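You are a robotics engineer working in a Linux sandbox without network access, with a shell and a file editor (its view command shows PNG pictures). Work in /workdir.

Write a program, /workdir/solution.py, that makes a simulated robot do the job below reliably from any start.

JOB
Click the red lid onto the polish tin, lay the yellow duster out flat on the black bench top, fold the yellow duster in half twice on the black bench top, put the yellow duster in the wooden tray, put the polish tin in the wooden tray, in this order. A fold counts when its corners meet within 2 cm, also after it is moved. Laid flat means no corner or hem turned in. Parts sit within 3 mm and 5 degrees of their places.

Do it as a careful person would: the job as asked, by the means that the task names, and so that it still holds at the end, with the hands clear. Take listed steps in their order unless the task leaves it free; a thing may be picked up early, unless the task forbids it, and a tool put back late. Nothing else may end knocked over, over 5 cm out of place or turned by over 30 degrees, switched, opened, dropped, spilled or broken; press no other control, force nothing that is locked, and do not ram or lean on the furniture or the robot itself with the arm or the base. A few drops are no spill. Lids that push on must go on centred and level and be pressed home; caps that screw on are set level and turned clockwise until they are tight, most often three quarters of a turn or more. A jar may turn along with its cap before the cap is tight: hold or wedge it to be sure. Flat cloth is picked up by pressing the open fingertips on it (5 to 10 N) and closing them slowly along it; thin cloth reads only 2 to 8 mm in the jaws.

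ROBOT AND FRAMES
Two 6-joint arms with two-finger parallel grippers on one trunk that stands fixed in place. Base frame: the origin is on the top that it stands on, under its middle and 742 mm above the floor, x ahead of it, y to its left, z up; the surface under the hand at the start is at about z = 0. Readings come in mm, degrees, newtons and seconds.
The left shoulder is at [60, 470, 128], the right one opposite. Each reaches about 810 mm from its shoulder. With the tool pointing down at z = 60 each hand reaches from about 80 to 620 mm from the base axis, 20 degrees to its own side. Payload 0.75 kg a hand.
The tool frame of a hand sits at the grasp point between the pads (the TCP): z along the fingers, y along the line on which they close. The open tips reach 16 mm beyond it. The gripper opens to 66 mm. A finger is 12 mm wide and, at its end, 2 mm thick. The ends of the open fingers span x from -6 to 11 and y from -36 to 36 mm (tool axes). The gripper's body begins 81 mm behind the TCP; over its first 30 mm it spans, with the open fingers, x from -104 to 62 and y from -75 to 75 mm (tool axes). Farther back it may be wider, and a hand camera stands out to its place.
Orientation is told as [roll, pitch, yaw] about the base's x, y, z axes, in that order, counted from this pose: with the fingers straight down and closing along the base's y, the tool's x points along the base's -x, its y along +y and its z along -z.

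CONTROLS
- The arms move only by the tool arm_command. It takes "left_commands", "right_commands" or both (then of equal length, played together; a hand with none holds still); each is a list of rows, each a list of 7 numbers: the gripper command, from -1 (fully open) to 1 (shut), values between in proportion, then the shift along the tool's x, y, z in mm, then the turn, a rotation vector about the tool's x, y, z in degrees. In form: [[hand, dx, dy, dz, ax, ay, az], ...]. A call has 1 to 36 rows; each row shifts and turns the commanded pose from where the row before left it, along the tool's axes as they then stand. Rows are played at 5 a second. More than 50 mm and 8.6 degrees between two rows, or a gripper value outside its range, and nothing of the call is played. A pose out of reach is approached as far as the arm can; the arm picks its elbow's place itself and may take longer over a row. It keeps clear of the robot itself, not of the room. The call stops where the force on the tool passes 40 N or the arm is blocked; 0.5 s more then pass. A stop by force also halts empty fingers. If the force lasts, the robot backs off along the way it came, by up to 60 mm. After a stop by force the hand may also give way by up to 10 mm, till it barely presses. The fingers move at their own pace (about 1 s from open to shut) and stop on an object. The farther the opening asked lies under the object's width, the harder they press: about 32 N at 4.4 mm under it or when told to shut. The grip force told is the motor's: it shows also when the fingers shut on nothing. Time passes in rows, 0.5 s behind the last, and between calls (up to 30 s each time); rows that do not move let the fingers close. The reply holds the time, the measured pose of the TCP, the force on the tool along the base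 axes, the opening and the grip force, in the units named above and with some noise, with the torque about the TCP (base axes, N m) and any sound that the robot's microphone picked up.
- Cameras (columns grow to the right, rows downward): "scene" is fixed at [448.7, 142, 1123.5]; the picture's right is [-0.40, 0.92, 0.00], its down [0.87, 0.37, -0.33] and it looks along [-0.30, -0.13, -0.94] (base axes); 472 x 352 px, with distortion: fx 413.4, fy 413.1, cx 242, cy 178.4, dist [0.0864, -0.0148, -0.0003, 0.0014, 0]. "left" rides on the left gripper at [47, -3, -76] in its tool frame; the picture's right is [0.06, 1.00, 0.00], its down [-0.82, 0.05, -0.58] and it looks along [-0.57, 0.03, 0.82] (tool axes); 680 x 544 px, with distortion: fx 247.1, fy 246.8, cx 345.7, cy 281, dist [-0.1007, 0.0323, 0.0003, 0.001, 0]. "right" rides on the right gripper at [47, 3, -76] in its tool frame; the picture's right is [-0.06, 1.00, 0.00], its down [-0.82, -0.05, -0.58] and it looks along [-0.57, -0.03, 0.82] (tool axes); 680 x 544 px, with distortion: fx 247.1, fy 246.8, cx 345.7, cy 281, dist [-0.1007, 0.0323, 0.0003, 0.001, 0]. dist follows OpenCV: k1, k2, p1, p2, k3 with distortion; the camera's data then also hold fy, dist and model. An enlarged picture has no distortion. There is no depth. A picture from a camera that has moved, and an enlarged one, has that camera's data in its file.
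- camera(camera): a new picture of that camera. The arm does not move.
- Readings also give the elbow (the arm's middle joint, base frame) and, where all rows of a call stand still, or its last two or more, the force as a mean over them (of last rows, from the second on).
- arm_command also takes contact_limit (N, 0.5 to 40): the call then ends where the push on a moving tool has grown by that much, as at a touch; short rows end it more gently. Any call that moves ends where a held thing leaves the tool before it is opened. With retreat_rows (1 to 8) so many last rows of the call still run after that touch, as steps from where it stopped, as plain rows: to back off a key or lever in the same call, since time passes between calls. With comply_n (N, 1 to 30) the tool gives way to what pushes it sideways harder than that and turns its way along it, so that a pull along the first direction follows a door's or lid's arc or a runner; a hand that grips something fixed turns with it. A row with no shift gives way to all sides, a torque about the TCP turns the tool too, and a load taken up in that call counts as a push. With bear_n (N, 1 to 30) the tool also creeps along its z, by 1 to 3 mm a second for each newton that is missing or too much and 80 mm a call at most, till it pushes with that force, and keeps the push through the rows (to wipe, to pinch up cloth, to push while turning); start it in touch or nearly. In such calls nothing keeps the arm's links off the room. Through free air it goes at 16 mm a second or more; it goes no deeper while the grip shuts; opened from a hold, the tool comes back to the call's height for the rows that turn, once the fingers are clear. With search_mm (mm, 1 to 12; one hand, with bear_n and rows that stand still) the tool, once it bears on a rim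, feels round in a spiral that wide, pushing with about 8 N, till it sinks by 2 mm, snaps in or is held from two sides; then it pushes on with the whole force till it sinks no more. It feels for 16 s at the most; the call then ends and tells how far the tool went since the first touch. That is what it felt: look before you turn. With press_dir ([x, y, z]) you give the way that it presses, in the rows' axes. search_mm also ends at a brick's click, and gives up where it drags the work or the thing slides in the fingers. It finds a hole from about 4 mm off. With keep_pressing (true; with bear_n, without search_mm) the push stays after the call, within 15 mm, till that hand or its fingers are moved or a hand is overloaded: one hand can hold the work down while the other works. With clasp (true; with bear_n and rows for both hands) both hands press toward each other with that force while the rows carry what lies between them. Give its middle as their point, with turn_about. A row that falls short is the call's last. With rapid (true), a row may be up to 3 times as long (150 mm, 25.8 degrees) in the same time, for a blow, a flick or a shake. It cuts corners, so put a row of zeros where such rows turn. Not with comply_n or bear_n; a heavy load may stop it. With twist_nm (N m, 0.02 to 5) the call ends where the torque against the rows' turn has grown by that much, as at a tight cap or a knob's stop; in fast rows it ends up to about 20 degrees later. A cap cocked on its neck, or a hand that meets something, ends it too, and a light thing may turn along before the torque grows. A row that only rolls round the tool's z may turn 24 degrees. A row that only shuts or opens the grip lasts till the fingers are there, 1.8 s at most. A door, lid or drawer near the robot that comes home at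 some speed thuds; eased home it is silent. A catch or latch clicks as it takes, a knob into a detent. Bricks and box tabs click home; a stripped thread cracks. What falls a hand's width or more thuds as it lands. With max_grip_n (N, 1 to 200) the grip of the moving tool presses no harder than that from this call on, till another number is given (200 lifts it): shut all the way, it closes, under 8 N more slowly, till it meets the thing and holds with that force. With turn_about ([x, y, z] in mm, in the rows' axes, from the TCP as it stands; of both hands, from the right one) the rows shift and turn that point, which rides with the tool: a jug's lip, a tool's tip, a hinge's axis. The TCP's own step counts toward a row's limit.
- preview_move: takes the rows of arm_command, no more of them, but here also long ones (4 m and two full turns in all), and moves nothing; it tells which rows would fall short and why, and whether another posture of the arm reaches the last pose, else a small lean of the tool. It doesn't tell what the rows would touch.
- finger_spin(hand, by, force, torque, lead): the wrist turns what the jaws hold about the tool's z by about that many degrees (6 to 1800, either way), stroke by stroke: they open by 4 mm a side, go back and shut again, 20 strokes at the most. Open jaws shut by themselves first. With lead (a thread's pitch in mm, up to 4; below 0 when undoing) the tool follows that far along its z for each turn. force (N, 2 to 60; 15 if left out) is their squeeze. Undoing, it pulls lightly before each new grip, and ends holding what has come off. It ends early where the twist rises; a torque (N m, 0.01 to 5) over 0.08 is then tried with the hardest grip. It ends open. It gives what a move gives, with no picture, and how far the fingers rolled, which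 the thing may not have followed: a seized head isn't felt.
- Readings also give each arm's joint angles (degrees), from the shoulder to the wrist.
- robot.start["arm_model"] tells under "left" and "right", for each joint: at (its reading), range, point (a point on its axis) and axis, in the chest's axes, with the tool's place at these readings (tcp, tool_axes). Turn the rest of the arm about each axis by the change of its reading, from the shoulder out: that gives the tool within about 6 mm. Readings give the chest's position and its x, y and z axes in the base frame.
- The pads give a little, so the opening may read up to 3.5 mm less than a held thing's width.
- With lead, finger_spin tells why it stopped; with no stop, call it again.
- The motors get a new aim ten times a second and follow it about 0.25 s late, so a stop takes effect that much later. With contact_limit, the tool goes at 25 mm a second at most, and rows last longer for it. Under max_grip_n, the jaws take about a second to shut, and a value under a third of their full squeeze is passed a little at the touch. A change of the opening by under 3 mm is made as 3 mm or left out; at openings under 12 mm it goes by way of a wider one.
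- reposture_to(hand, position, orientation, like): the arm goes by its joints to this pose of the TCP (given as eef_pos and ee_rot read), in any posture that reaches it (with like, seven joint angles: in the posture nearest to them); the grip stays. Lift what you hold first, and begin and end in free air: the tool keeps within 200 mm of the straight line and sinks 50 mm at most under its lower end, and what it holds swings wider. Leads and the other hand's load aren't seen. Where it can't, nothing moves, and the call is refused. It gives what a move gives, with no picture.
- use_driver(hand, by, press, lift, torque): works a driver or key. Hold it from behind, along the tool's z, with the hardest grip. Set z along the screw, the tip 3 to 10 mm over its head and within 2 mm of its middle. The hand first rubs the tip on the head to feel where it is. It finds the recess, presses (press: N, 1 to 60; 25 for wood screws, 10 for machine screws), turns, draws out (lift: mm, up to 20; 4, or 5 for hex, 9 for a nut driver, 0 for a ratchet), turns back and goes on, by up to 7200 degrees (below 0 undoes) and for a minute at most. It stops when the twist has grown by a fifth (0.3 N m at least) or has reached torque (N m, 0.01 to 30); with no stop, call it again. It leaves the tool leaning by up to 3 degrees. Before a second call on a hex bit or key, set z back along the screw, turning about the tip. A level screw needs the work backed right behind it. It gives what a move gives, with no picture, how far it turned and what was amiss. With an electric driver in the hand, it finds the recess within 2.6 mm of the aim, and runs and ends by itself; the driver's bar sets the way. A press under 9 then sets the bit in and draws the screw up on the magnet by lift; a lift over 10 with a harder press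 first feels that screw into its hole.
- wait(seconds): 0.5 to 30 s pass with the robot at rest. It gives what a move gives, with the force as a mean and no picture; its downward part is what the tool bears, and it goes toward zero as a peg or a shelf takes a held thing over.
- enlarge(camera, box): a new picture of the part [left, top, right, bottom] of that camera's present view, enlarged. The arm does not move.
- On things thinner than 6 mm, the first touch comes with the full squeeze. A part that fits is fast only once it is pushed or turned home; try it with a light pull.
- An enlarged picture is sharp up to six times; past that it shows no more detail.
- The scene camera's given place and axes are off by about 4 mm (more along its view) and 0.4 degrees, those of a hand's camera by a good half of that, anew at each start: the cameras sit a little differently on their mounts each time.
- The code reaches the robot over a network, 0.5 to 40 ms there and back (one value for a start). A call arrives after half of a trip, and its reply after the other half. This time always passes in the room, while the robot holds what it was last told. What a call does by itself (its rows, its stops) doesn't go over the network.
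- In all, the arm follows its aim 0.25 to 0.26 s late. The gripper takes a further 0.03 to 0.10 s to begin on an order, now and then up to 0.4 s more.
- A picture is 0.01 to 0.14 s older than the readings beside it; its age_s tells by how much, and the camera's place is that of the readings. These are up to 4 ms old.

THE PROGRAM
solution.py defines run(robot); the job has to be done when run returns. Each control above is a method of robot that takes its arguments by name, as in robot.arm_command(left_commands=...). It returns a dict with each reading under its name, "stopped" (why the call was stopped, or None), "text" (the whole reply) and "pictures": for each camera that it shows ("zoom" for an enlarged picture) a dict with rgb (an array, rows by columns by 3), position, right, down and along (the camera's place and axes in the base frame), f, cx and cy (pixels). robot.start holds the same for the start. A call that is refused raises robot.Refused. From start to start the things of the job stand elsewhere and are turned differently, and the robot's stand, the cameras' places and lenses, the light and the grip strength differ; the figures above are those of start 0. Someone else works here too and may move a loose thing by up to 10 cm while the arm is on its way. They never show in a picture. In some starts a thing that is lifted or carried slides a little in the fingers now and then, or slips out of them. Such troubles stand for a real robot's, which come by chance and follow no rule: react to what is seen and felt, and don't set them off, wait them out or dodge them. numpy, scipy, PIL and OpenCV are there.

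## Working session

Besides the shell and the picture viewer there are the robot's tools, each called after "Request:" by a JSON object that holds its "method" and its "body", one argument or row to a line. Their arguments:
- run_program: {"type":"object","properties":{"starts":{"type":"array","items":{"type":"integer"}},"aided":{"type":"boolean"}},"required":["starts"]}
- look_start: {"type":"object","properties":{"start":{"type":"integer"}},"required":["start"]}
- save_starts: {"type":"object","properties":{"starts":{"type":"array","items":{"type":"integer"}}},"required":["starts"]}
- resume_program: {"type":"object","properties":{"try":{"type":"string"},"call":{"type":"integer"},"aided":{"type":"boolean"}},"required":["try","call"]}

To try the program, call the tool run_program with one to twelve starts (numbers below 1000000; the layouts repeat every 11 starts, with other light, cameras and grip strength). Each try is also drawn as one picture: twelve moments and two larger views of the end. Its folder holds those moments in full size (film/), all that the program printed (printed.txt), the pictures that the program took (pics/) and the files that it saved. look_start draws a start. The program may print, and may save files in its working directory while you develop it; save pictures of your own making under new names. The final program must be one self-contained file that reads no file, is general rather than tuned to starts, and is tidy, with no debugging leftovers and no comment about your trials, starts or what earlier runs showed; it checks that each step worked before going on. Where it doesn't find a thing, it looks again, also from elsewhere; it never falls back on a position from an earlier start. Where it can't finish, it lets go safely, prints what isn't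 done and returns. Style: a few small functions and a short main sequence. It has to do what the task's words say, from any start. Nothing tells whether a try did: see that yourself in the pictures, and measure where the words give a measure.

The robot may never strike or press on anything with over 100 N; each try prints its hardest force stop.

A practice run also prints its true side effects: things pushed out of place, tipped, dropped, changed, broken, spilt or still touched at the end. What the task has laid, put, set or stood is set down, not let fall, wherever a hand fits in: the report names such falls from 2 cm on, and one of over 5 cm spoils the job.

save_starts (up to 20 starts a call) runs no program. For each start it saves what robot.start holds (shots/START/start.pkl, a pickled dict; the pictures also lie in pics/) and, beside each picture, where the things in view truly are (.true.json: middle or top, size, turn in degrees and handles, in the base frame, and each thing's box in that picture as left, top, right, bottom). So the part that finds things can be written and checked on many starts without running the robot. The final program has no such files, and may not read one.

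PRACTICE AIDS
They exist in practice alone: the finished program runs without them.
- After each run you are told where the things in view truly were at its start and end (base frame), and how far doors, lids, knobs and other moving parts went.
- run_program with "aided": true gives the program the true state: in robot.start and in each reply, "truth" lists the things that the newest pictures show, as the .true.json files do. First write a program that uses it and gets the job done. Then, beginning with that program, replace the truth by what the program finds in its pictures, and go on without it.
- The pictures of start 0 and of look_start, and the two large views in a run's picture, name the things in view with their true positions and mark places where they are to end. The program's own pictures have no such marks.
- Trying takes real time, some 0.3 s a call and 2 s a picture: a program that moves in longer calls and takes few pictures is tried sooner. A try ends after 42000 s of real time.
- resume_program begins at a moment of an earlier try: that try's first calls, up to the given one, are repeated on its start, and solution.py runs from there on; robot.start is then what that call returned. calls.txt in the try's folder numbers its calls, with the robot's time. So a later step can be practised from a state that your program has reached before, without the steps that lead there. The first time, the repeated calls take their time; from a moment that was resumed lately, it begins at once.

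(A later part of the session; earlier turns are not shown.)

```bash
cd /workdir; cat src/i_flatten.py
```

```text
# ---------------------------------------------------------------- laying the duster out

PATIENCE = 1400.0  # after so many seconds the duster is not laid out any more
LEANS = sorted(range(-48, 49, 6), key=abs)
Pull = namedtuple("Pull", "pose way")  # shut fingers press in a pose and are drawn along a way


def fetch(rig, points, height):
    """Grab the heap where it is nearest to the free bench and draw it out there. Where the hand has left it."""
    hand, s = rig.near, side(rig.near)
    inner = min(20, 0.2 * np.sqrt(area(points)))
    spots = [spot for spot in Map(points.mean(0), 200, 5).places.reshape(-1, 3) if depth(points, spot) > inner]
    spot = min(spots, key=lambda spot: abs(spot[0] - 230) + 0.3 * abs(spot[1] - 200 * s) + 5 * max(0, 150 - norm(spot + 25 * X)))
    yaw, toward = (0, -140 * s) if spot[0] < 30 else (outward(hand, spot),) * 2
    pose = first(pose for lean in range(24, 60, 4) for pose in [tipped(at(spot, height), aim(yaw, lean, toward))] if reachable(hand, *pose))
    if pose is None:
        raise Trouble("the duster is out of reach")
    porch = vec(np.clip(spot[0], 80, 400), 230 * s, 220), aim(bearing(-pose[1][:, 0]))
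    rig.swing({hand: porch})
    rig.move({hand: [backed(pose, 130)]})
    if undisturbed(rig):
        rig.move({hand: [pose]}, pace=25)
        rig.grip([hand], 0)
    rig.move({hand: [backed(pose, 130), raised(porch, 110)]}, pace=35)
    if rig.opening[hand] == 0 and holds_cloth(rig, hand):
        trail(rig, hand, vec(240, 400 * s, 380), vec(240, 10 * s, 0))
    return vec(240, 10 * s, 0)


def draw_out(rig, points, held, pinch, skip):
    """Hang the duster from a corner, or else from the tip farthest from where it was last held. Where the hand has left it."""
    hand, s = rig.near, side(rig.near)
    found, likeness = kinks(points)
    worth = norm(points[found] - held) * (0.3 + likeness) * (bends(points, 16)[found] > 0)
    poses = (reaching(hand, spot, yaw, (yaw, yaw + 180), range(0, 48, 2))
             for tip in points[found[np.roll(np.argsort(-worth), -skip)]]
             for closing in bearing(points[norm(points - tip) < 45].mean(0) - tip) + vec(0, 45, -45)
             for spot in [pinch_spot(points, tip, closing, pinch.opening, 2)] if spot is not None
             for yaw in yaws_for(hand, spot, closing)[:1])
    pose = first(poses)
    if pose is None:
        return fetch(rig, points, 6)
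    hover(rig, {hand: pose}, pinch.opening)
    if not pinch_up(rig, {hand: pose}, pinch):
        return held
    trail(rig, hand, vec(135, -10 * s, 425), vec(360, 410 * s, 0))
    return vec(360, 410 * s, 0)


def sheet_drape(rig, edge, way, overhang):
    """How the duster is lifted by an edge and laid down along a way.

    Backward its tail is drawn up over the bench's front. Forward the held corners may be let go beyond it, where they hang out.
    """
    outside = unit(np.cross(edge.b - edge.a, Z))
    head, drag = (BACK, 70) if way[0] < 0 else (BACK + SIDE + overhang, 24 + overhang)
    touch = vec(head, (LANE + edge.length / 2) * side(rig.near), 0) - (SIDE + drag) * way
    return Drape((edge.a + edge.b) / 2, outside, wrap(bearing(way) - bearing(outside)), touch, SIDE, drag)


def choices(rig, points, laid, repeats):
    """Each edge with each way of laying it down and their worth, the best first.

    A short edge that was held last is seldom a hem, and a turned-in hem stays in as long as it runs along the way.
    Only a duster that is nearly open keeps enough weight on the bench to hang over its front.
    """
    found, nearly = [], cover(points) > 0.78
    for edge in flawed_sides(points) if cover(points) > 0.97 else edges(points):
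        for way, weight in ((-X, 0.3 if nearly else 1.0), (X, 1.0)):
            drape = sheet_drape(rig, edge, way, OVERHANG * nearly)
            weight *= np.interp(edge.length, (270, 300), (0.35, 0.8)) if drape.facing @ laid > 0.85 else 1
            weight *= 0.75 ** repeats if abs(drape.twist) < 45 else 1
            found += [(edge.worth * weight, edge, drape)] * int(abs(drape.twist) < 125)
    return sorted(found, key=lambda choice: -choice[0])


def awkward(plan):
    """Whether a hand would have to pinch leaning at the back of the bench, where its hold is least sure."""
    point, rot = plan.pinch
    return point[0] < 155 and rot[2, 2] > -0.945


def plan_sheet(rig, points, edge, drape, opening, margin):
    """The plans of both hands, which close along the corners' diagonals where they can; None if that is out of reach."""
    ends = sorted((edge.a, edge.b), key=lambda end: side(rig.near) * (turn(drape.twist * Z) @ end)[1])
    plans = {}
    for hand, end in zip((rig.far, rig.near), ends):
        options = (plan_hand(hand, drape, spot, closing, yaw, opening, 1 + (edge.length - norm(edge.b - edge.a)) / 2)
                   for slant in (45, 65, 90, -45, 0)
                   for closing in [bearing(drape.facing) + slant * np.sign(np.cross(drape.facing, end - drape.middle)[2])]
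                   for spot in [pinch_spot(points, points[norm(points - end).argmin()], closing, opening, margin)] if spot is not None
                   for yaw in yaws_for(hand, spot, closing))
        plans[hand] = first(options, awkward)
        if plans[hand] is None:
            return None
    return plans, drape


def slidable(start, end):
    """Whether a fingertip can be pressed down at one spot and slid to another."""
    return start[0] < FRONT and not any(x < FOOT[0] and abs(y) > FOOT[1] for x, y, _ in np.linspace(start, end, 20))


def pull_in(hand, poses, way, fence):
    """The pull along a way from the first of the poses that leaves the hand room for it."""
    return first(Pull((point, rot), way) for point, rot in poses
                 if all(has_room(p, rot, fence) and reachable(hand, p, rot) for p in (point, point + way, point - 60 * rot[:, 2])))


def pull(hand, points, tip, way, fence):
    """The pull in which the shut fingers draw a tip of the outline along a way; None if they cannot."""
    spot = tip + 10 * unit(points[norm(points - tip) < 16].mean(0) - tip)
    poses = (touching(spot, aim(yaw, lean)) for lean in LEANS for yaw in outward(hand, spot + way) + vec(0, 45, -45, 90, -90))
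    return pull_in(hand, poses, way, fence) if slidable(spot, spot + way) else None


def corner_pull(hand, points, corner, fence):
    """The pull that draws a wrinkled corner out to its place."""
    if corner.sharp and norm(corner.place - corner.tip) < 55:
        return pull(hand, points, corner.tip, corner.place - corner.tip + 8 * corner.out, fence)
    return None


def corner_stroke(hand, points, corner, fence):
    """The pull in which one fingertip holds the cloth down while the other irons a curled corner outward.

    This is for the front corners: those at the back are mostly turned under, and would only be creased.
    """
    spot, roll = corner.place - max(57, 2 * corner.short + 14) * corner.out, turn(ROCK / 2 * np.cross(corner.out, Z))
    poses = (touching(spot, roll @ aim(yaw, lean)) for lean in LEANS for yaw in yaws_for(hand, spot, bearing(corner.out)))
    return pull_in(hand, poses, WIDEST / 2 * corner.out, fence) if corner.out[0] > 0.3 and corner.short < 40 and corner.place[0] < FRONT + 12 else None


def mendings(points, mend, least):
    """For each hand, what mends the worst corner on its side that has at least such a flaw."""
    square, found = whole_square(points), {}
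    middle = np.mean([corner.place for corner in square], 0)
    for corner in sorted(square, key=flaw):
        hand = "left" if corner.out[1] > 0 else "right"
        if flaw(corner) > least and (option := mend(hand, points, corner, (middle, side(hand) * Y))):
            found[hand] = option
    return found


def tail_pulls(rig, points):
    """The pulls on the rear corners that bring the duster back from over the bench's front, and square to it."""
    tips = {hand: points[(points @ (side(hand) * Y - X)).argmax()] for hand in HANDS}
    span, middle, s = tips["left"] - tips["right"], sum(tips.values()) / 2, side(rig.near)
    spread = 3 + (norm(span) - span[1]) / 2
    inward = -s * max(0, s * tips[rig.near][1] + spread + 8 - FOOT[1])
    found = {hand: pull(hand, points, tip, vec(BACK - 10 - tip[0], inward + spread * side(hand), 0), (middle, side(hand) * Y)) for hand, tip in tips.items()}
    if span[1] < 170 or abs(span[0]) > 0.45 * span[1] or not all(found.values()):
        tips = {rig.near: points[points[:, 0].argmin()]}
        found = {hand: pull(hand, points, tip, vec(max(BACK - 10 - tip[0], -110), 0, 0), None) for hand, tip in tips.items()}
    return found if all(found.values()) and max(tip[0] for tip in tips.values()) > BACK + 6 else {}


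def press_on(rig, pulls):
    """Set the shut fingers on the duster where their pulls begin. True if it still lay there."""
    hover(rig, {hand: pose for hand, (pose, _) in pulls.items()}, 0.0, 1.5)
    there = undisturbed(rig)
    if there:
        rig.move({hand: [raised(pose, 2)] for hand, (pose, _) in pulls.items()}, pace=8)
    return there


def tug(rig, pulls):
    """Press the shut fingers on the duster and draw them along the bench."""
    if press_on(rig, pulls):
        shares = np.r_[0, 0, 0, np.linspace(0, 1, 4 + int(max(norm(way) for _, way in pulls.values()) / 12)), 1]
        rig.nudge({hand: [(point + share * way, rot) for share in shares] for hand, ((point, rot), way) in pulls.items()}, **pressing(rig, pulls, 4))
    rig.lift(pulls, 60)


def iron(rig, pulls):
    """Press the shut fingers on the duster and spread them, so that the outer one of each hand sweeps along its way."""
    if press_on(rig, pulls):
        press = pressing(rig, pulls, 4)
        rig.grip(pulls, 0, 5, keep_pressing=True, **press)
        for before, after in ((0, WIDEST / 2), (WIDEST / 2, WIDEST)):
            slide_fingers(rig, {hand: -unit(way) for hand, (_, way) in pulls.items()}, before, after, {**press, "keep_pressing": True})
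    rig.lift(pulls, 60)


def bring_over(rig, points):
    """Pinch the duster where it lies on the tray's side, and draw it out on the free bench."""
    hand, s = rig.far, side(rig.near)
    spots = Map(points.mean(0), 80, 8).places.reshape(-1, 3)
    spot = max(spots, key=lambda spot: depth(points, spot))
    pose = reaching(hand, at(spot, FLOOR), outward(hand, spot))
    if pose is None:
        raise Trouble("the duster is out of reach")
    hover(rig, {hand: raised(pose, 30)}, 56, 6)
    if undisturbed(rig) and pinch_up(rig, {hand: pose}, Pinch(56, 12)):
        trail(rig, hand, vec(260, -30 * s, 340), vec(260, 170 * s, 0))


def touch_up(rig, points, done):
    """Do on the bench what the duster needs before it is judged, and note it among what is `done` since it was lifted. True if there was something."""
    if done.count("tail") < 1 + (cover(points) > 0.7) and points[:, 0].max() > FRONT + 7 and (pulls := tail_pulls(rig, points)):
        tug(rig, pulls)
        done.append("tail")
        return True
    square = whole_square(points) if cover(points) > 0.9 else []
    mendable = all(corner.sharp or corner.out[0] > 0 for corner in square)
    for name, mend, least, act in (("ears", corner_stroke, 20, iron), ("wrinkles", corner_pull, 10, tug),
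                                   ("curls", corner_stroke, 11, iron), ("last wrinkles", corner_pull, 12, tug)):
        if square and name not in done and (mendable or act is iron) and (pulls := mendings(points, mend, least)):
            act(rig, pulls)
            done.append(name)
            return True
    return False


def lay_out(rig, lifts):
    """Hang the duster, which has had so many lifts, from ever better tips and edges till it lies flat. Its outline."""
    held, laid, drawn, misses, repeats, done = np.zeros(3), np.zeros(3), False, 0, 0, []
    for number in count(lifts):
        points = survey(rig)
        if number and touch_up(rig, points, done):
            continue
        done = []
        if number and is_flat(points, np.interp(number, (35, 65), (0, 8))):
            return points
        if rig.reading["time_s"] > PATIENCE:
            raise Trouble("the time for laying the duster out is up")
        if points[:, 1].mean() * side(rig.far) > 60:
            bring_over(rig, points)
            continue
        if not 60 < points[:, 0].mean() < 400:
            held, laid, drawn = fetch(rig, survey(rig, 20), 15 - 4 * (number % 3)), np.zeros(3), False
            continue
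        pinch = Pinch(48 + 3 * (misses % 4), 11 + 2 * (misses % 3), thinnest=EMPTY if misses else 1.65)
        least = 0.03 if drawn or cover(points) > 0.6 else 0.3 if cover(points) > 0.33 else np.inf
        plans = (plan_sheet(rig, points, edge, drape, pinch.opening, 5 + 2 * (misses % 4))
                 for worth, edge, drape in choices(rig, points, laid, repeats)[misses // 3:][:8] if worth > least)
        found = first(plans, lambda option: misses and any(map(awkward, option[0].values())))
        if found is None:
            before, held = held, draw_out(rig, points, held, pinch, misses // 2)
            laid, drawn, misses, repeats = np.zeros(3), held is not before, (misses + 1) * (held is before), 0
        elif lift_and_lay(rig, found[0], pinch):
            laid = turn(found[1].twist * Z) @ found[1].facing
            held, drawn, misses, repeats = found[1].touch + SIDE * laid, False, 0, (repeats + 1) * (abs(found[1].twist) < 45)
        else:
            misses += 1
```

```bash
cd /workdir; cat src/g_shape.py; cat dev/o45.py
```

```text
# ---------------------------------------------------------------- the duster's shape

SIDE = 314.0  # the duster's side
Edge = namedtuple("Edge", "worth a b length")  # a stretch of the outline, counter-clockwise from a to b
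Corner = namedtuple("Corner", "place out tip short sharp")  # where it belongs, its way out, the outline's tip there and its state


def evened(points):
    """An outline made counter-clockwise and smooth, with a point every 2 mm."""
    points = gaussian_filter1d(points[::1 if cv2.contourArea(np.float32(points[:, :2]), True) > 0 else -1], 1.0, axis=0, mode="wrap")
    way = np.r_[0, np.cumsum(norm(np.diff(points, axis=0)))]
    return np.column_stack([np.interp(np.arange(0, way[-1], 2), way, column) for column in (points * vec(1, 1, 0)).T])


def survey(rig, z=3.0):
    """With the hands out of the way, the duster's outline."""
    park(rig, rest=2)
    rough = search(rig, lambda picture: find_duster(picture, z), "duster")
    middle, radius = cv2.minEnclosingCircle(np.float32(rough[:, :2]))
    points = find_duster(rig.look_at(at(middle, 0), radius + 35), z)
    return evened(rough if points is None or area(points) < 0.6 * area(rough) else points)


def undisturbed(rig):
    """Whether the scene camera shows no duster where its last picture showed bare bench."""
    before = rig.scene
    bare = cv2.erode(np.uint8((before["rgb"].max(2) < 140) & ~coloured(before, *YELLOW)), disc(2)) > 0
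    return (coloured(rig.look("scene"), *YELLOW) & bare).sum() < 150


def cover(points):
    """The share of the whole duster's area that an outline holds."""
    return area(points) / SIDE ** 2


def bends(points, reach):
    """How far the outline turns at each point, seen over so many mm to either side."""
    before, after = points - np.roll(points, reach // 2, 0), np.roll(points, -reach // 2, 0) - points
    return wrap(bearing(after.T) - bearing(before.T))


def kinks(points):
    """The numbers of the points at which the outline turns, and how much each looks like a corner of the duster."""
    bend = bends(points, 16)
    found = np.flatnonzero((np.abs(bend) == maximum_filter1d(np.abs(bend), 13, mode="wrap")) & (np.abs(bend) > 22))
    legs = np.minimum(*(norm(points[np.roll(found, step)] - points[found]) for step in (1, -1)))
    square = np.interp(bends(points, 40)[found], (52, 78, 95, 135), (0, 1, 1, 0))
    return found, square * np.interp(bend[found], (40, 68), (0, 1)) * np.interp(legs, (30, 80), (0.6, 1))


def edge_along(stretch, likeness):
    """A stretch of the outline, worth the more the longer and straighter it is and the more its ends look like corners."""
    a, b = stretch[0], stretch[-1]
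    length = norm(b - a)
    wave = np.abs((stretch - a) @ np.cross(unit(b - a), Z)).max()
    if length > SIDE + 14:
        a, b = (a, a + (b - a) * 280 / length) if likeness[0] > likeness[1] else (b + (a - b) * 280 / length, b)
        likeness, length = [0.5 * max(likeness), 0], 280
    whole = min(likeness) > 0.4 and length > SIDE - 30
    worth = length / SIDE * (0.2 + sum(likeness)) * (0.15 + np.exp(-(wave / (8 + 0.04 * length)) ** 2))
    return Edge(worth, a, b, min(length + 10, SIDE - 3) if whole else length)


def edges(points):
    """The stretches between kinks of the outline that two hands can take."""
    found, likeness = kinks(points)
    stretches = {(i, j): np.roll(points, -found[i], 0)[:(found[j] - found[i]) % len(points) + 1] for i, j in permutations(range(len(found)), 2)}
    return [edge_along(stretch, likeness[list(ends)]) for ends, stretch in stretches.items()
            if norm(stretch[-1] - stretch[0]) > max(135, 1.5 * len(stretch))]


def frame(points):
    """The corners of the smallest rectangle round an outline."""
    return np.column_stack([cv2.boxPoints(cv2.minAreaRect(np.float32(points[:, :2]))), np.zeros(4)])


def corners(points):
    """The four points of a roughly rectangular outline that reach farthest into the corners of its frame."""
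    box = frame(points)
    ways = unit(box - np.roll(box, 1, 0)) + unit(box - np.roll(box, -1, 0))
    return points[(points @ ways.T).argmax(0)]


def by_hand(rig, quad):
    """The corners of a rectangle in pairs, by the hand on whose side they lie."""
    return dict(zip((rig.far, rig.near), np.split(quad[np.argsort(quad[:, 1] * side(rig.near))], 2)))


def sides(quad):
    return norm(quad - np.roll(quad, 1, 0))


def squared(points):
    """The points at which the straightened sides of a roughly rectangular outline meet."""
    quad, lines = corners(points), []
    for a, b in zip(quad, np.roll(quad, 1, 0)):
        along, aside = (points - a) @ (b - a) / norm(b - a) ** 2, (points - a) @ np.cross(unit(b - a), Z)
        dx, dy, x, y = cv2.fitLine(np.float32(points[(abs(along - 0.5) < 0.36) & (abs(aside) < 50), :2]), cv2.DIST_HUBER, 0, 0.01, 0.01)[:, 0]
        lines.append(np.cross(vec(x, y, 1), vec(x + dx, y + dy, 1)))
    meetings = np.cross(lines, np.roll(lines, 1, 0))
    return meetings / meetings[:, 2:] - Z


def whole_square(points):
    """The corners of the whole duster, laid over a nearly flat outline. The tip of one that is turned in is not sharp."""
    quad, bend, found = squared(points), bends(points, 20), []
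    angle = np.degrees(np.angle((((quad - quad.mean(0)) @ [1, 1j, 0]) ** 4).sum())) / 4
    for out in map(heading, angle + np.arange(0, 360, 90)):
        place = quad.mean(0) + SIDE / np.sqrt(2) * out
        k = (points @ out - 100 * (np.abs((points - place) @ np.cross(out, Z)) > 16)).argmax()
        found.append(Corner(place, out, points[k], (place - points[k]) @ out, bend[k] > 56))
    return found


def flaw(corner):
    return max(corner.short, 0) + 10 * (not corner.sharp)


def flawed_sides(points):
    """The sides of a nearly flat duster, worth the more the worse their corners lie: held corners come to the front, where they can be mended."""
    square = whole_square(points)
    return [Edge(0.3 + sum(np.interp([flaw(a), flaw(b)], (8, 22), (0, 1))), a.place, b.place, SIDE - 3) for a, b in zip(square, square[1:] + square[:1])]


def is_flat(points, slack=0):
    """Whether the outline is the whole square, with no corner or hem missing."""
    return cover(points) > 0.97 - slack / 500 and sides(corners(points)).min() > SIDE - 15 - slack and max(map(flaw, whole_square(points))) < 13 + slack


def is_folded(points, length, width, slack=0):
    """Whether the outline fills a rectangle no larger than well met corners make it."""
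    excess = np.sort(sides(frame(points))[:2]) - (width, length)
    return np.abs(excess).max() < 14 + slack and excess.sum() < 16.5 + slack and area(points) > (0.9 - slack / 200) * length * width
import sys,glob,pickle,re,numpy as np
exec(''.join(open(f).read() for f in sorted(glob.glob('src/[a-y]_*.py'))))
np.set_printoptions(precision=1, suppress=True, linewidth=200)
rig=type('R',(),{'near':'right','far':'left'})
for f in ('060_start223/t_08','060_start223/t_10','060_start223/t_18','060_start223/t_20','060_start240/t_27','060_start220/t_31','060_start228/t_17'):
    pts=pickle.load(open('runs/'+f+'lie.pkl','rb'))[0]
    print(f,[(int(c.place[0]),int(c.place[1]),round(flaw(c))) for c in whole_square(pts)])
    for worth,edge,drape in choices(rig,pts,np.zeros(3),0):
        p=plan_sheet(rig,pts,edge,drape,48,5)
        print('   %.2f twist %.0f drag %.0f'%(worth,drape.twist,drape.drag), p and [(h,fingertips(pl.pinch)[:2],round(np.degrees(np.arccos(-pl.pinch[1][2,2]))),bool(awkward(pl))) for h,pl in p[0].items()])
```

```bash
cd /workdir; cat src/h_handle.py src/j_edge.py
```

```text
# ---------------------------------------------------------------- handling the duster

FRONT = 394.0  # no fingertip presses farther ahead than this
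BACK, LANE = 76.0, 26.0  # the duster is laid out ahead of x = BACK, from LANE beside the trunk's middle outward
FOOT = 192.0, 342.0  # no fingertip slides behind this x and beyond this y, where the arms stand
OVERHANG, ROCK = 80.0, 3.0  # how far held corners are let down beyond the bench's front; how far a pressing hand is rolled
EMPTY, FOUR_LAYERS = 0.7, (2.85, 5.6)  # what jaws read without cloth; they read less with two layers, more where a wad props them open
# All jaws must read more than `thinnest`, and those of the near hand lie within `layers`. The fingers press till they are `gap` apart.
Pinch = namedtuple("Pinch", "opening force slant thinnest layers gap", defaults=[0, EMPTY, (0, np.inf), 0])
Plan = namedtuple("Plan", "pinch up down away")  # a hand's poses
# An edge or crease, known by its middle and the way it faces, is lifted, turned by `twist` and laid down along that way.
# So much cloth is `hanging` from it; that first meets the bench at `touch` and is drawn on by `drag`; the hands `tilt` back.
Drape = namedtuple("Drape", "middle facing twist touch hanging drag tilt", defaults=[0])


def pinch_spot(points, target, closing, opening, margin):
    """The spot nearest to a target at which both open fingertips are on the cloth; None if there is none near."""
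    grid = Map(target, 90, 1)
    cloth = cv2.fillPoly(np.zeros((grid.size,) * 2, np.uint8), [np.int32(grid.cell(points).round())], 1)
    room = cv2.distanceTransform(cloth * (grid.places[..., 0] < FRONT + margin), cv2.DIST_L2, 3)
    free = np.ones(room.shape, bool)
    for offset in [a * heading(closing) + b * heading(closing + 90) for a in (-opening / 2 - 2, opening / 2 + 2) for b in (-6, 6)]:
        free &= cv2.warpAffine(room, np.column_stack([np.eye(2), -offset[:2]]), room.shape) > margin
    spots = grid.places[free]
    return at(spots[norm(spots - target).argmin()], target[2]) if len(spots) and norm(spots - target).min() < 55 else None


def holds_cloth(rig, hand):
    return rig.width(hand) > EMPTY


def hover(rig, poses, opening, within=2.5):
    """Bring the opened fingers to just above their poses."""
    above = {hand: backed(pose, 90) for hand, pose in poses.items()}
    rig.swing({hand: (point - 25 * heading(outward(hand, point)) * (not reachable(hand, point, rot)), rot, opening) for hand, (point, rot) in above.items()})
    rig.move({hand: [backed(pose, 40), raised(pose, 12)] for hand, pose in poses.items()}, pace=20, ease=True)
    rig.settle({hand: raised(pose, 11) for hand, pose in poses.items()}, within)


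def pressing(rig, hands, force, slant=0):
    """The options of a call in which hands that lean alike press downward."""
    down = turn(slant * Y) @ -np.mean([rig.read_pose(hand)[1][2] for hand in hands], 0)
    return {"bear_n": force, "press_dir": down.tolist()}


def rock(rig, angles, press):
    """Roll pressing hands about the middle of their fingertips, so that one tip bears more. The heights of those middles."""
    paths = {}
    for hand, angle in angles.items():
        pose = rig.pose(hand)
        paths[hand] = [pose] + [tipped(fingertips(pose), turn(angle * unit(np.cross(pose[1][:, 1], Z))) @ pose[1])] * 2
    rig.nudge(paths, keep_pressing=True, **press)
    return vec(*(fingertips(rig.pose(hand))[2] for hand in angles))


def slide_fingers(rig, draws, before, after, press):
    """Change the opening of pressing fingers, while each hand is drawn along so that one of its fingertips stays where it is."""
    steps = ((0, 0), (0.25, 0), (0.45, 0.2), (0.65, 0.4), (0.85, 0.6), (1, 1), (1, 1))
    rig.nudge({hand: [(point + way * draw * (before - after) / 2, rot, before + share * (after - before)) for way, share in steps]
               for hand, draw in draws.items() for point, rot in [rig.pose(hand)]}, **press)


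def press_and_shut(rig, draws, pinch):
    """Press the open fingers down, rock them to feel at which roll both tips bear alike, and shut them."""
    press = pressing(rig, draws, pinch.force, pinch.slant)
    rig.grip(draws, pinch.opening, 5, keep_pressing=True, **press)
    one, another = (rock(rig, dict.fromkeys(draws, angle), press) for angle in (ROCK, -2 * ROCK))
    rock(rig, dict(zip(draws, ROCK - np.clip(np.degrees((one - another) / (pinch.opening + 2)), -ROCK, ROCK))), press)
    slide_fingers(rig, draws, pinch.opening, pinch.gap, press)
    if pinch.force > 15:
        rig.grip(draws, pinch.gap, 6, **{**press, "bear_n": 4})


def shut_higher(rig, hands, gap):
    """Raise the fingertips off the cloth that lies flat, and shut them on what stands up between them."""
    rig.move({hand: [(*pose, gap), (*raised(pose, 7), gap), (*raised(pose, 7), 0.0)] for hand in hands for pose in [rig.pose(hand)]}, pace=4, rest=3)


def pinch_up(rig, poses, pinch, middle=None):
    """From just above, pinch the cloth and lift it a little. True if the hands hold it well; else it is put back and smoothed out.

    So as not to drag the cloth, a fingertip that is nearer to its middle is kept still: the hand moves inward as the fingers shut.
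    """
    rig.move({hand: [raised(pose, 3)] for hand, pose in poses.items()}, pace=8)
    middle = np.mean([point for point, _ in poses.values()], 0) if middle is None else middle
    draws = {hand: np.clip((middle - point) @ rot[:, 1] / (0.7 * norm(middle - point) + 1), -1, 1) * rot[:, 1] for hand, (point, rot) in poses.items()}
    alike = np.ptp([rot[2] for _, rot in poses.values()], axis=0).max() < 0.3
    for group in [draws] if alike else [{hand: draw} for hand, draw in draws.items()]:
        press_and_shut(rig, group, pinch)
    if pinch.gap:
        shut_higher(rig, poses, pinch.gap)
    if propped := [hand for hand in poses if rig.width(hand) > pinch.layers[1]]:
        shut_higher(rig, propped, max(map(rig.width, propped)) + 6)
    rig.lift(poses)
    if min(map(rig.width, poses)) > pinch.thinnest and pinch.layers[0] < rig.width(rig.near) < pinch.layers[1]:
        return True
    rig.move({hand: [(at(rig.pose(hand)[0], point[2] + 4), rot)] for hand, (point, rot) in poses.items()}, pace=8)
    slide_fingers(rig, draws, 0, pinch.opening, pressing(rig, poses, 2))
    rig.lift(poses)
    return False


def follow(rig, paths, pace, rest=0):
    """Move through the poses; where the cloth leaves a hand on the way, go on to the last of them."""
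    if not rig.move(paths, pace, rest=rest):
        rig.move({hand: path[-1:] for hand, path in paths.items()}, pace, rest=rest)


def trail(rig, hand, start, end):
    """Hang the held duster from one place, draw it down along the bench to another and let go."""
    point, rot = rig.pose(hand)
    up = [at(point, 130), *np.linspace(at(point, 200), start, 5)[1:]]
    tips = [*up, *np.linspace(start, at(end, 18), 9)[1:]]
    roll = wrap(bearing(-rot[:, 0]) - outward(hand, point))
    poses = [reaching(hand, tip, outward(hand, tip) + roll * 0.6 ** k) for k, tip in enumerate(tips)]
    if rig.move({hand: [pose for pose in poses[:len(up)] if pose]}, pace=40, rest=5) and holds_cloth(rig, hand):
        rig.move({hand: [pose for pose in poses[len(up):] if pose]}, pace=30)
    rig.grip([hand], 50)
    rig.move({hand: [backed(rig.pose(hand), 70)]}, pace=25)


def stations(drape):
    """On the way up and down: the edge's middle, its twist, how steeply the cloth hangs from it and the hands' share of the tilt."""
    way, length = turn(drape.twist * Z) @ drape.facing, drape.hanging
    top, end = drape.touch - 15 * way, length + drape.drag
    up = [(at(drape.middle + share * (top - drape.middle), height * (length + 24)), share * drape.twist, slope, 0)
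          for share, height, slope in ((0, 0.25, 0), (0.1, 0.6, 60), (0.3, 0.9, 90), (0.55, 1, 90), (0.8, 1, 90), (1, 1, 90))]
    falls = [(22, length - 12, 90, 0.2), (22 + 0.35 * length, 0.8 * length, 75, 0.4)]
    if length < SIDE and drape.drag < 100:
        falls += [(0.86 * length, 0.44 * length, 50, 0.8), (length + 5, 22, 20, 1), (length + 25, 12, 0, 1), (end, 12, 0, 1)]
    else:
        falls += [(0.72 * end, 0.44 * length, 50, 0.8), (end - 22, 30, 20, 1), (end, 13, 0, 1)]
    down = [(at(drape.touch + ahead * way, z), drape.twist, slope, tilt) for ahead, z, slope, tilt in falls]
    return up, down


def plan_hand(hand, drape, spot, closing, yaw, opening, stretch, lean=0):
    """The poses in which a hand pinches, rises, lays down and leaves; None if it cannot."""
    line = np.cross(drape.facing, Z)
    line *= np.sign(line @ (spot - drape.middle))
    gather = 0.375 * opening * np.abs(np.array([line, drape.facing]) @ heading(closing))
    aside, behind = (spot - drape.middle) @ line - gather[0] + stretch, gather[1] - (spot - drape.middle) @ drape.facing
    up, down = stations(drape)
    away = [(down[-1][0] + turn(drape.twist * Z) @ (ahead * gather[1] / (0.375 * opening) * drape.facing) + z * Z, drape.twist, 0, tilt)
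            for ahead, z, tilt in ((11, 0, 0.6), (23, 0, 0.2), (30, 18, 0), (30, 75, 0))]
    poses = [reaching(hand, spot, yaw, (yaw, yaw + 180), range(lean, 48, 2), (drape.middle + gather[0] * line, line))]
    for middle, twist, slope, tilt in up + down + away:
        if poses[-1] is None:
            break
        out, way = (turn(twist * Z) @ v for v in (line, drape.facing))
        tip = middle + aside * out - behind * (np.cos(np.radians(slope)) * way + np.sin(np.radians(slope)) * Z)
        towards = [bearing(-out), *(outward(hand, tip) + vec(0, -35, 35)), bearing(-tip)]
        poses.append(first(reaching(hand, tip, yaw + twist + slack, towards, range(lean, 64, 4), (middle, out), tilt * drape.tilt * np.cross(Z, way))
                           for slack in (0, -20, 20)))
    if poses[-1] is None or np.abs(np.diff([inverse(hand, *pose) for pose in poses], axis=0)).max() > 90:
        return None
    return Plan(poses[0], poses[1:1 + len(up)], poses[1 + len(up):-4], [(*pose, width) for pose, width in zip(poses[-4:], (30, 60, 60, 60))])


def yaws_for(hand, spot, closing):
    """Both ways of closing the fingers along a bearing, the easier first."""
    return sorted((closing + 90, closing - 90), key=lambda yaw: abs(wrap(yaw - outward(hand, spot))))


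def first(options, shunned=lambda option: False):
    """The first option that is there, a shunned one only if there is no other."""
    spare = None
    for option in filter(None, options):
        if not shunned(option):
            return option
        spare = spare or option
    return spare


def lay_down(rig, plans):
    """Lift the pinched cloth, let it hang, lay it down and leave it."""
    follow(rig, {hand: plan.up for hand, plan in plans.items()}, 35, rest=3)
    follow(rig, {hand: plan.down for hand, plan in plans.items()}, 24)
    rig.move({hand: plan.away for hand, plan in plans.items()}, pace=16)


def lift_and_lay(rig, plans, pinch, middle=None):
    """Pinch the cloth with both hands and lay it down as planned. True if both held."""
    poses = {hand: plans[hand].pinch for hand in HANDS}
    hover(rig, poses, pinch.opening, 1.5)
    held = undisturbed(rig) and pinch_up(rig, poses, pinch, middle)
    if held:
        lay_down(rig, plans)
    return held


# ---------------------------------------------------------------- taking the duster by its faces, at the bench's front

LIP = 24.0  # how far the duster is slid over the front, so that a finger gets under it
# The way of that finger's tip: how far beyond the front, how high, and the opening.
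SHOVEL = (36, 60, 66), (36, -25, 66), (9, -25, 66), (12, -10, 66), (11, 2, 66), (5, 11, 66), (4, 10, 44), (3, 9, 22), (3, 8, 0)
# Its way when a hem is let go: how far ahead, how high, the share of the hand's tilt, and the opening.
RELEASE = (-1, 16, 0.9, 22), (-6, 34, 0.6, 28), (-8, 90, 0, 28)
Station = namedtuple("Station", "tip way tilt opening", defaults=[0.0])  # of a hand's front fingertip, tilted outward along a way


def find_front(rig):
    """The x at which the dark bench ends ahead of the robot; None if it does not end within easy reach."""
    picture, grid = rig.look_at(vec(400, 0, 0), 110), Map((400, 0), 60, 0.5)
    shade, bare = grid.draw(picture, np.float32(picture["rgb"].min(2)), np.float32(~coloured(picture, *YELLOW)))
    rise = np.diff(gaussian_filter1d(np.median(shade * bare + 50 * (1 - bare), axis=0), 3))
    edge = grid.place((rise.argmax() + 0.5, grid.size / 2))
    return min(edge[0], on_level(picture, project(picture, edge), -28)[0, 0]) if rise.max() > 3 else None


def crossings(points, spot, line):
    """Where a line through a spot inside the outline enters and leaves it."""
    ahead, close = (points - spot) @ line, np.abs((points - spot) @ np.cross(line, Z)) < 12
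    return [spot + np.median(np.append(ahead[close & (ahead * sign > 0)], 0)) * line for sign in (-1, 1)]


def side_toward(points, way):
    """The way in which that side of a rectangular outline faces which is turned most nearly to a given way."""
    box = frame(points)
    return max(unit(box - np.roll(box, 1, 0)), key=lambda normal: normal @ way)


def slide(rig, hand, start, goal, twist=0.0):
    """Press the open fingers on the folded duster and slide it to a goal, turning it by an angle. True if that could be done."""
    yaw, steps = outward(hand, goal) - twist / 2, int(max(norm(goal - start) / 12, abs(twist) / 7)) + 2
    paths = ([touching(start + share * (goal - start) + 4 * Z, aim(yaw + share * twist, lean)) for share in np.r_[0, 0, 0, 0, np.linspace(0, 1, steps), 1]]
             for lean in (0, 8, 16, 24, 32))
    path = first(path for path in paths if reachable(hand, *path[0]) and reachable(hand, *path[-1]))
    if path is None:
        return False
    hover(rig, {hand: raised(path[0], 8)}, WIDEST, 6)
    there = undisturbed(rig)
    if there:
        rig.move({hand: [path[0]]}, pace=8)
        landed, press = at(rig.pose(hand)[0] - path[0][0], 0), pressing(rig, [hand], 5)
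        rig.nudge({hand: path}, keep_pressing=True, **press)
        point, rot = rig.pose(hand)
        rig.nudge({hand: [(point, rot)] + [(at(path[-1][0] + landed, point[2]), rot)] * 2}, **press)
    rig.lift([hand], 60)
    return there


def bring_to_front(rig, points, way, length, lane=None):
    """Slide the folded duster till the side that faces along a way juts out over the front, at y = lane if given. Its outline, or None.

    What juts out sags, so it is reckoned from the opposite side and the duster's length.
    """
    for leeway in (1, 1, 1, 1.3, 1.6, 2):
        way, middle = side_toward(points, way), frame(points).mean(0)
        edge, twist = crossings(points, middle, way)[0] + length * way, -bearing(way)
        goal = vec(rig.front + LIP, middle[1] if lane is None else lane, 0)
        if max(abs(edge[0] - goal[0]) / 4.5, abs(edge[1] - goal[1]) / 12, abs(twist) / 3.5) < leeway:
            return points
        behind = max(78, edge[0] - rig.front + 50)
        if slide(rig, rig.near, edge - behind * way, goal - behind * X, twist):
            way = X
        points = survey(rig, 6)
    return None


def holds_at_front(rig, points):
    """For each hand, the place on the bench's front where it takes the duster, and how far that is from the duster's side."""
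    way, holds = side_toward(points, X), {}
    inner = crossings(points, frame(points).mean(0), way)[1] - 32 * way
    for hand, inset in ((rig.far, 18), (rig.near, 23)):
        out = np.cross(Z, way) * side(hand)
        spot = crossings(points, inner, out)[1] - inset * out
        holds[hand] = spot + (rig.front - spot[0]) / way[0] * way
    return holds


def shovelling(hold, tilt):
    return [Station(hold + vec(beyond, 0, z), X, tilt, opening) for beyond, z, opening in SHOVEL]


def letting_go(last):
    return [Station(last.tip + ahead * last.way + (z - 13) * Z, last.way, share * last.tilt, opening) for ahead, z, share, opening in RELEASE]


def posed(hand, station, lean):
    """The pose and opening of a hand at a station, where it leans away from the other hand."""
    rot = turn(station.tilt * np.cross(Z, station.way)) @ aim(bearing(station.way) - 90 * side(hand) * np.sign(station.way[0]), lean)
    return *tipped(station.tip - station.opening / 2 * rot[:, 1] * np.sign(rot[:, 1] @ station.way), rot), station.opening


def within_reach(hand, point, rot):
    """Whether a pose is reached with the wrist bent, and neither close to the shoulder nor at full stretch."""
    wrist = point - TOOL * rot[:, 2] - SHOULDER[hand]
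    return norm(wrist[:2]) > 105 and norm(wrist) < 598 and has_room(point, rot) and reachable(hand, point, rot) and inverse(hand, point, rot)[4] > 14


def lean_pairs(courses):
    """The pairs of leans with which the hands can pass their stations side by side."""
    leans = [[lean for lean in range(11, 49, 2) if all(within_reach(hand, *posed(hand, station, lean)[:2]) for station in courses[hand])] for hand in HANDS]
    apart = norm(courses["left"][0].tip - courses["right"][0].tip)
    return [vec(*pair) for pair in product(*leans) if apart + sum(97 * np.sin(a) - 104 * np.cos(a) for a in np.radians(pair)) > 19]


def part(plans, start, stop=None):
    return {hand: poses[start:stop] for hand, poses in plans.items()}


def plan_courses(courses, middle):
    """The poses in which both hands pass their stations; None if they cannot. Their leans may change a little at the middle station."""
    options = [(a, b) for a, b in product(lean_pairs(part(courses, 0, middle)), lean_pairs(part(courses, middle))) if np.abs(a - b).max() < 15]
    if not options:
        return None
    before, after = min(options, key=lambda option: np.abs(option[0] - option[1]).sum() + np.max(option) + 0.1 * np.sum(option))
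    return {hand: [posed(hand, station, (before if k < middle else after)[i]) for k, station in enumerate(courses[hand])] for i, hand in enumerate(HANDS)}


def take_by_faces(rig, plans):
    """Bring a finger of each hand up under the jutting duster, and shut the hands. True if both hold it; else they let go again.

    A finger that is stopped on its way has met the bench, whose front is then taken to be farther out.
    """
    rig.swing({hand: poses[0] for hand, poses in plans.items()})
    rig.move(part(plans, 1, 2), pace=20, ease=True)
    rig.settle({hand: poses[1] for hand, poses in plans.items()})
    if undisturbed(rig):
        if rig.move(part(plans, 2, 3), pace=10) and rig.move(part(plans, 3, 6), pace=6, contact_limit=24):
            rig.move(part(plans, 6, len(SHOVEL)), pace=6, rest=2)
            if all(holds_cloth(rig, hand) for hand in HANDS):
                return True
        else:
            rig.front += 3
    rig.move({hand: [(rig.pose(hand)[0] + vec(4, 0, 0), rig.pose(hand)[1], 30)] * 2 + [poses[1], poses[0]] for hand, poses in plans.items()}, pace=14)
    return False
```

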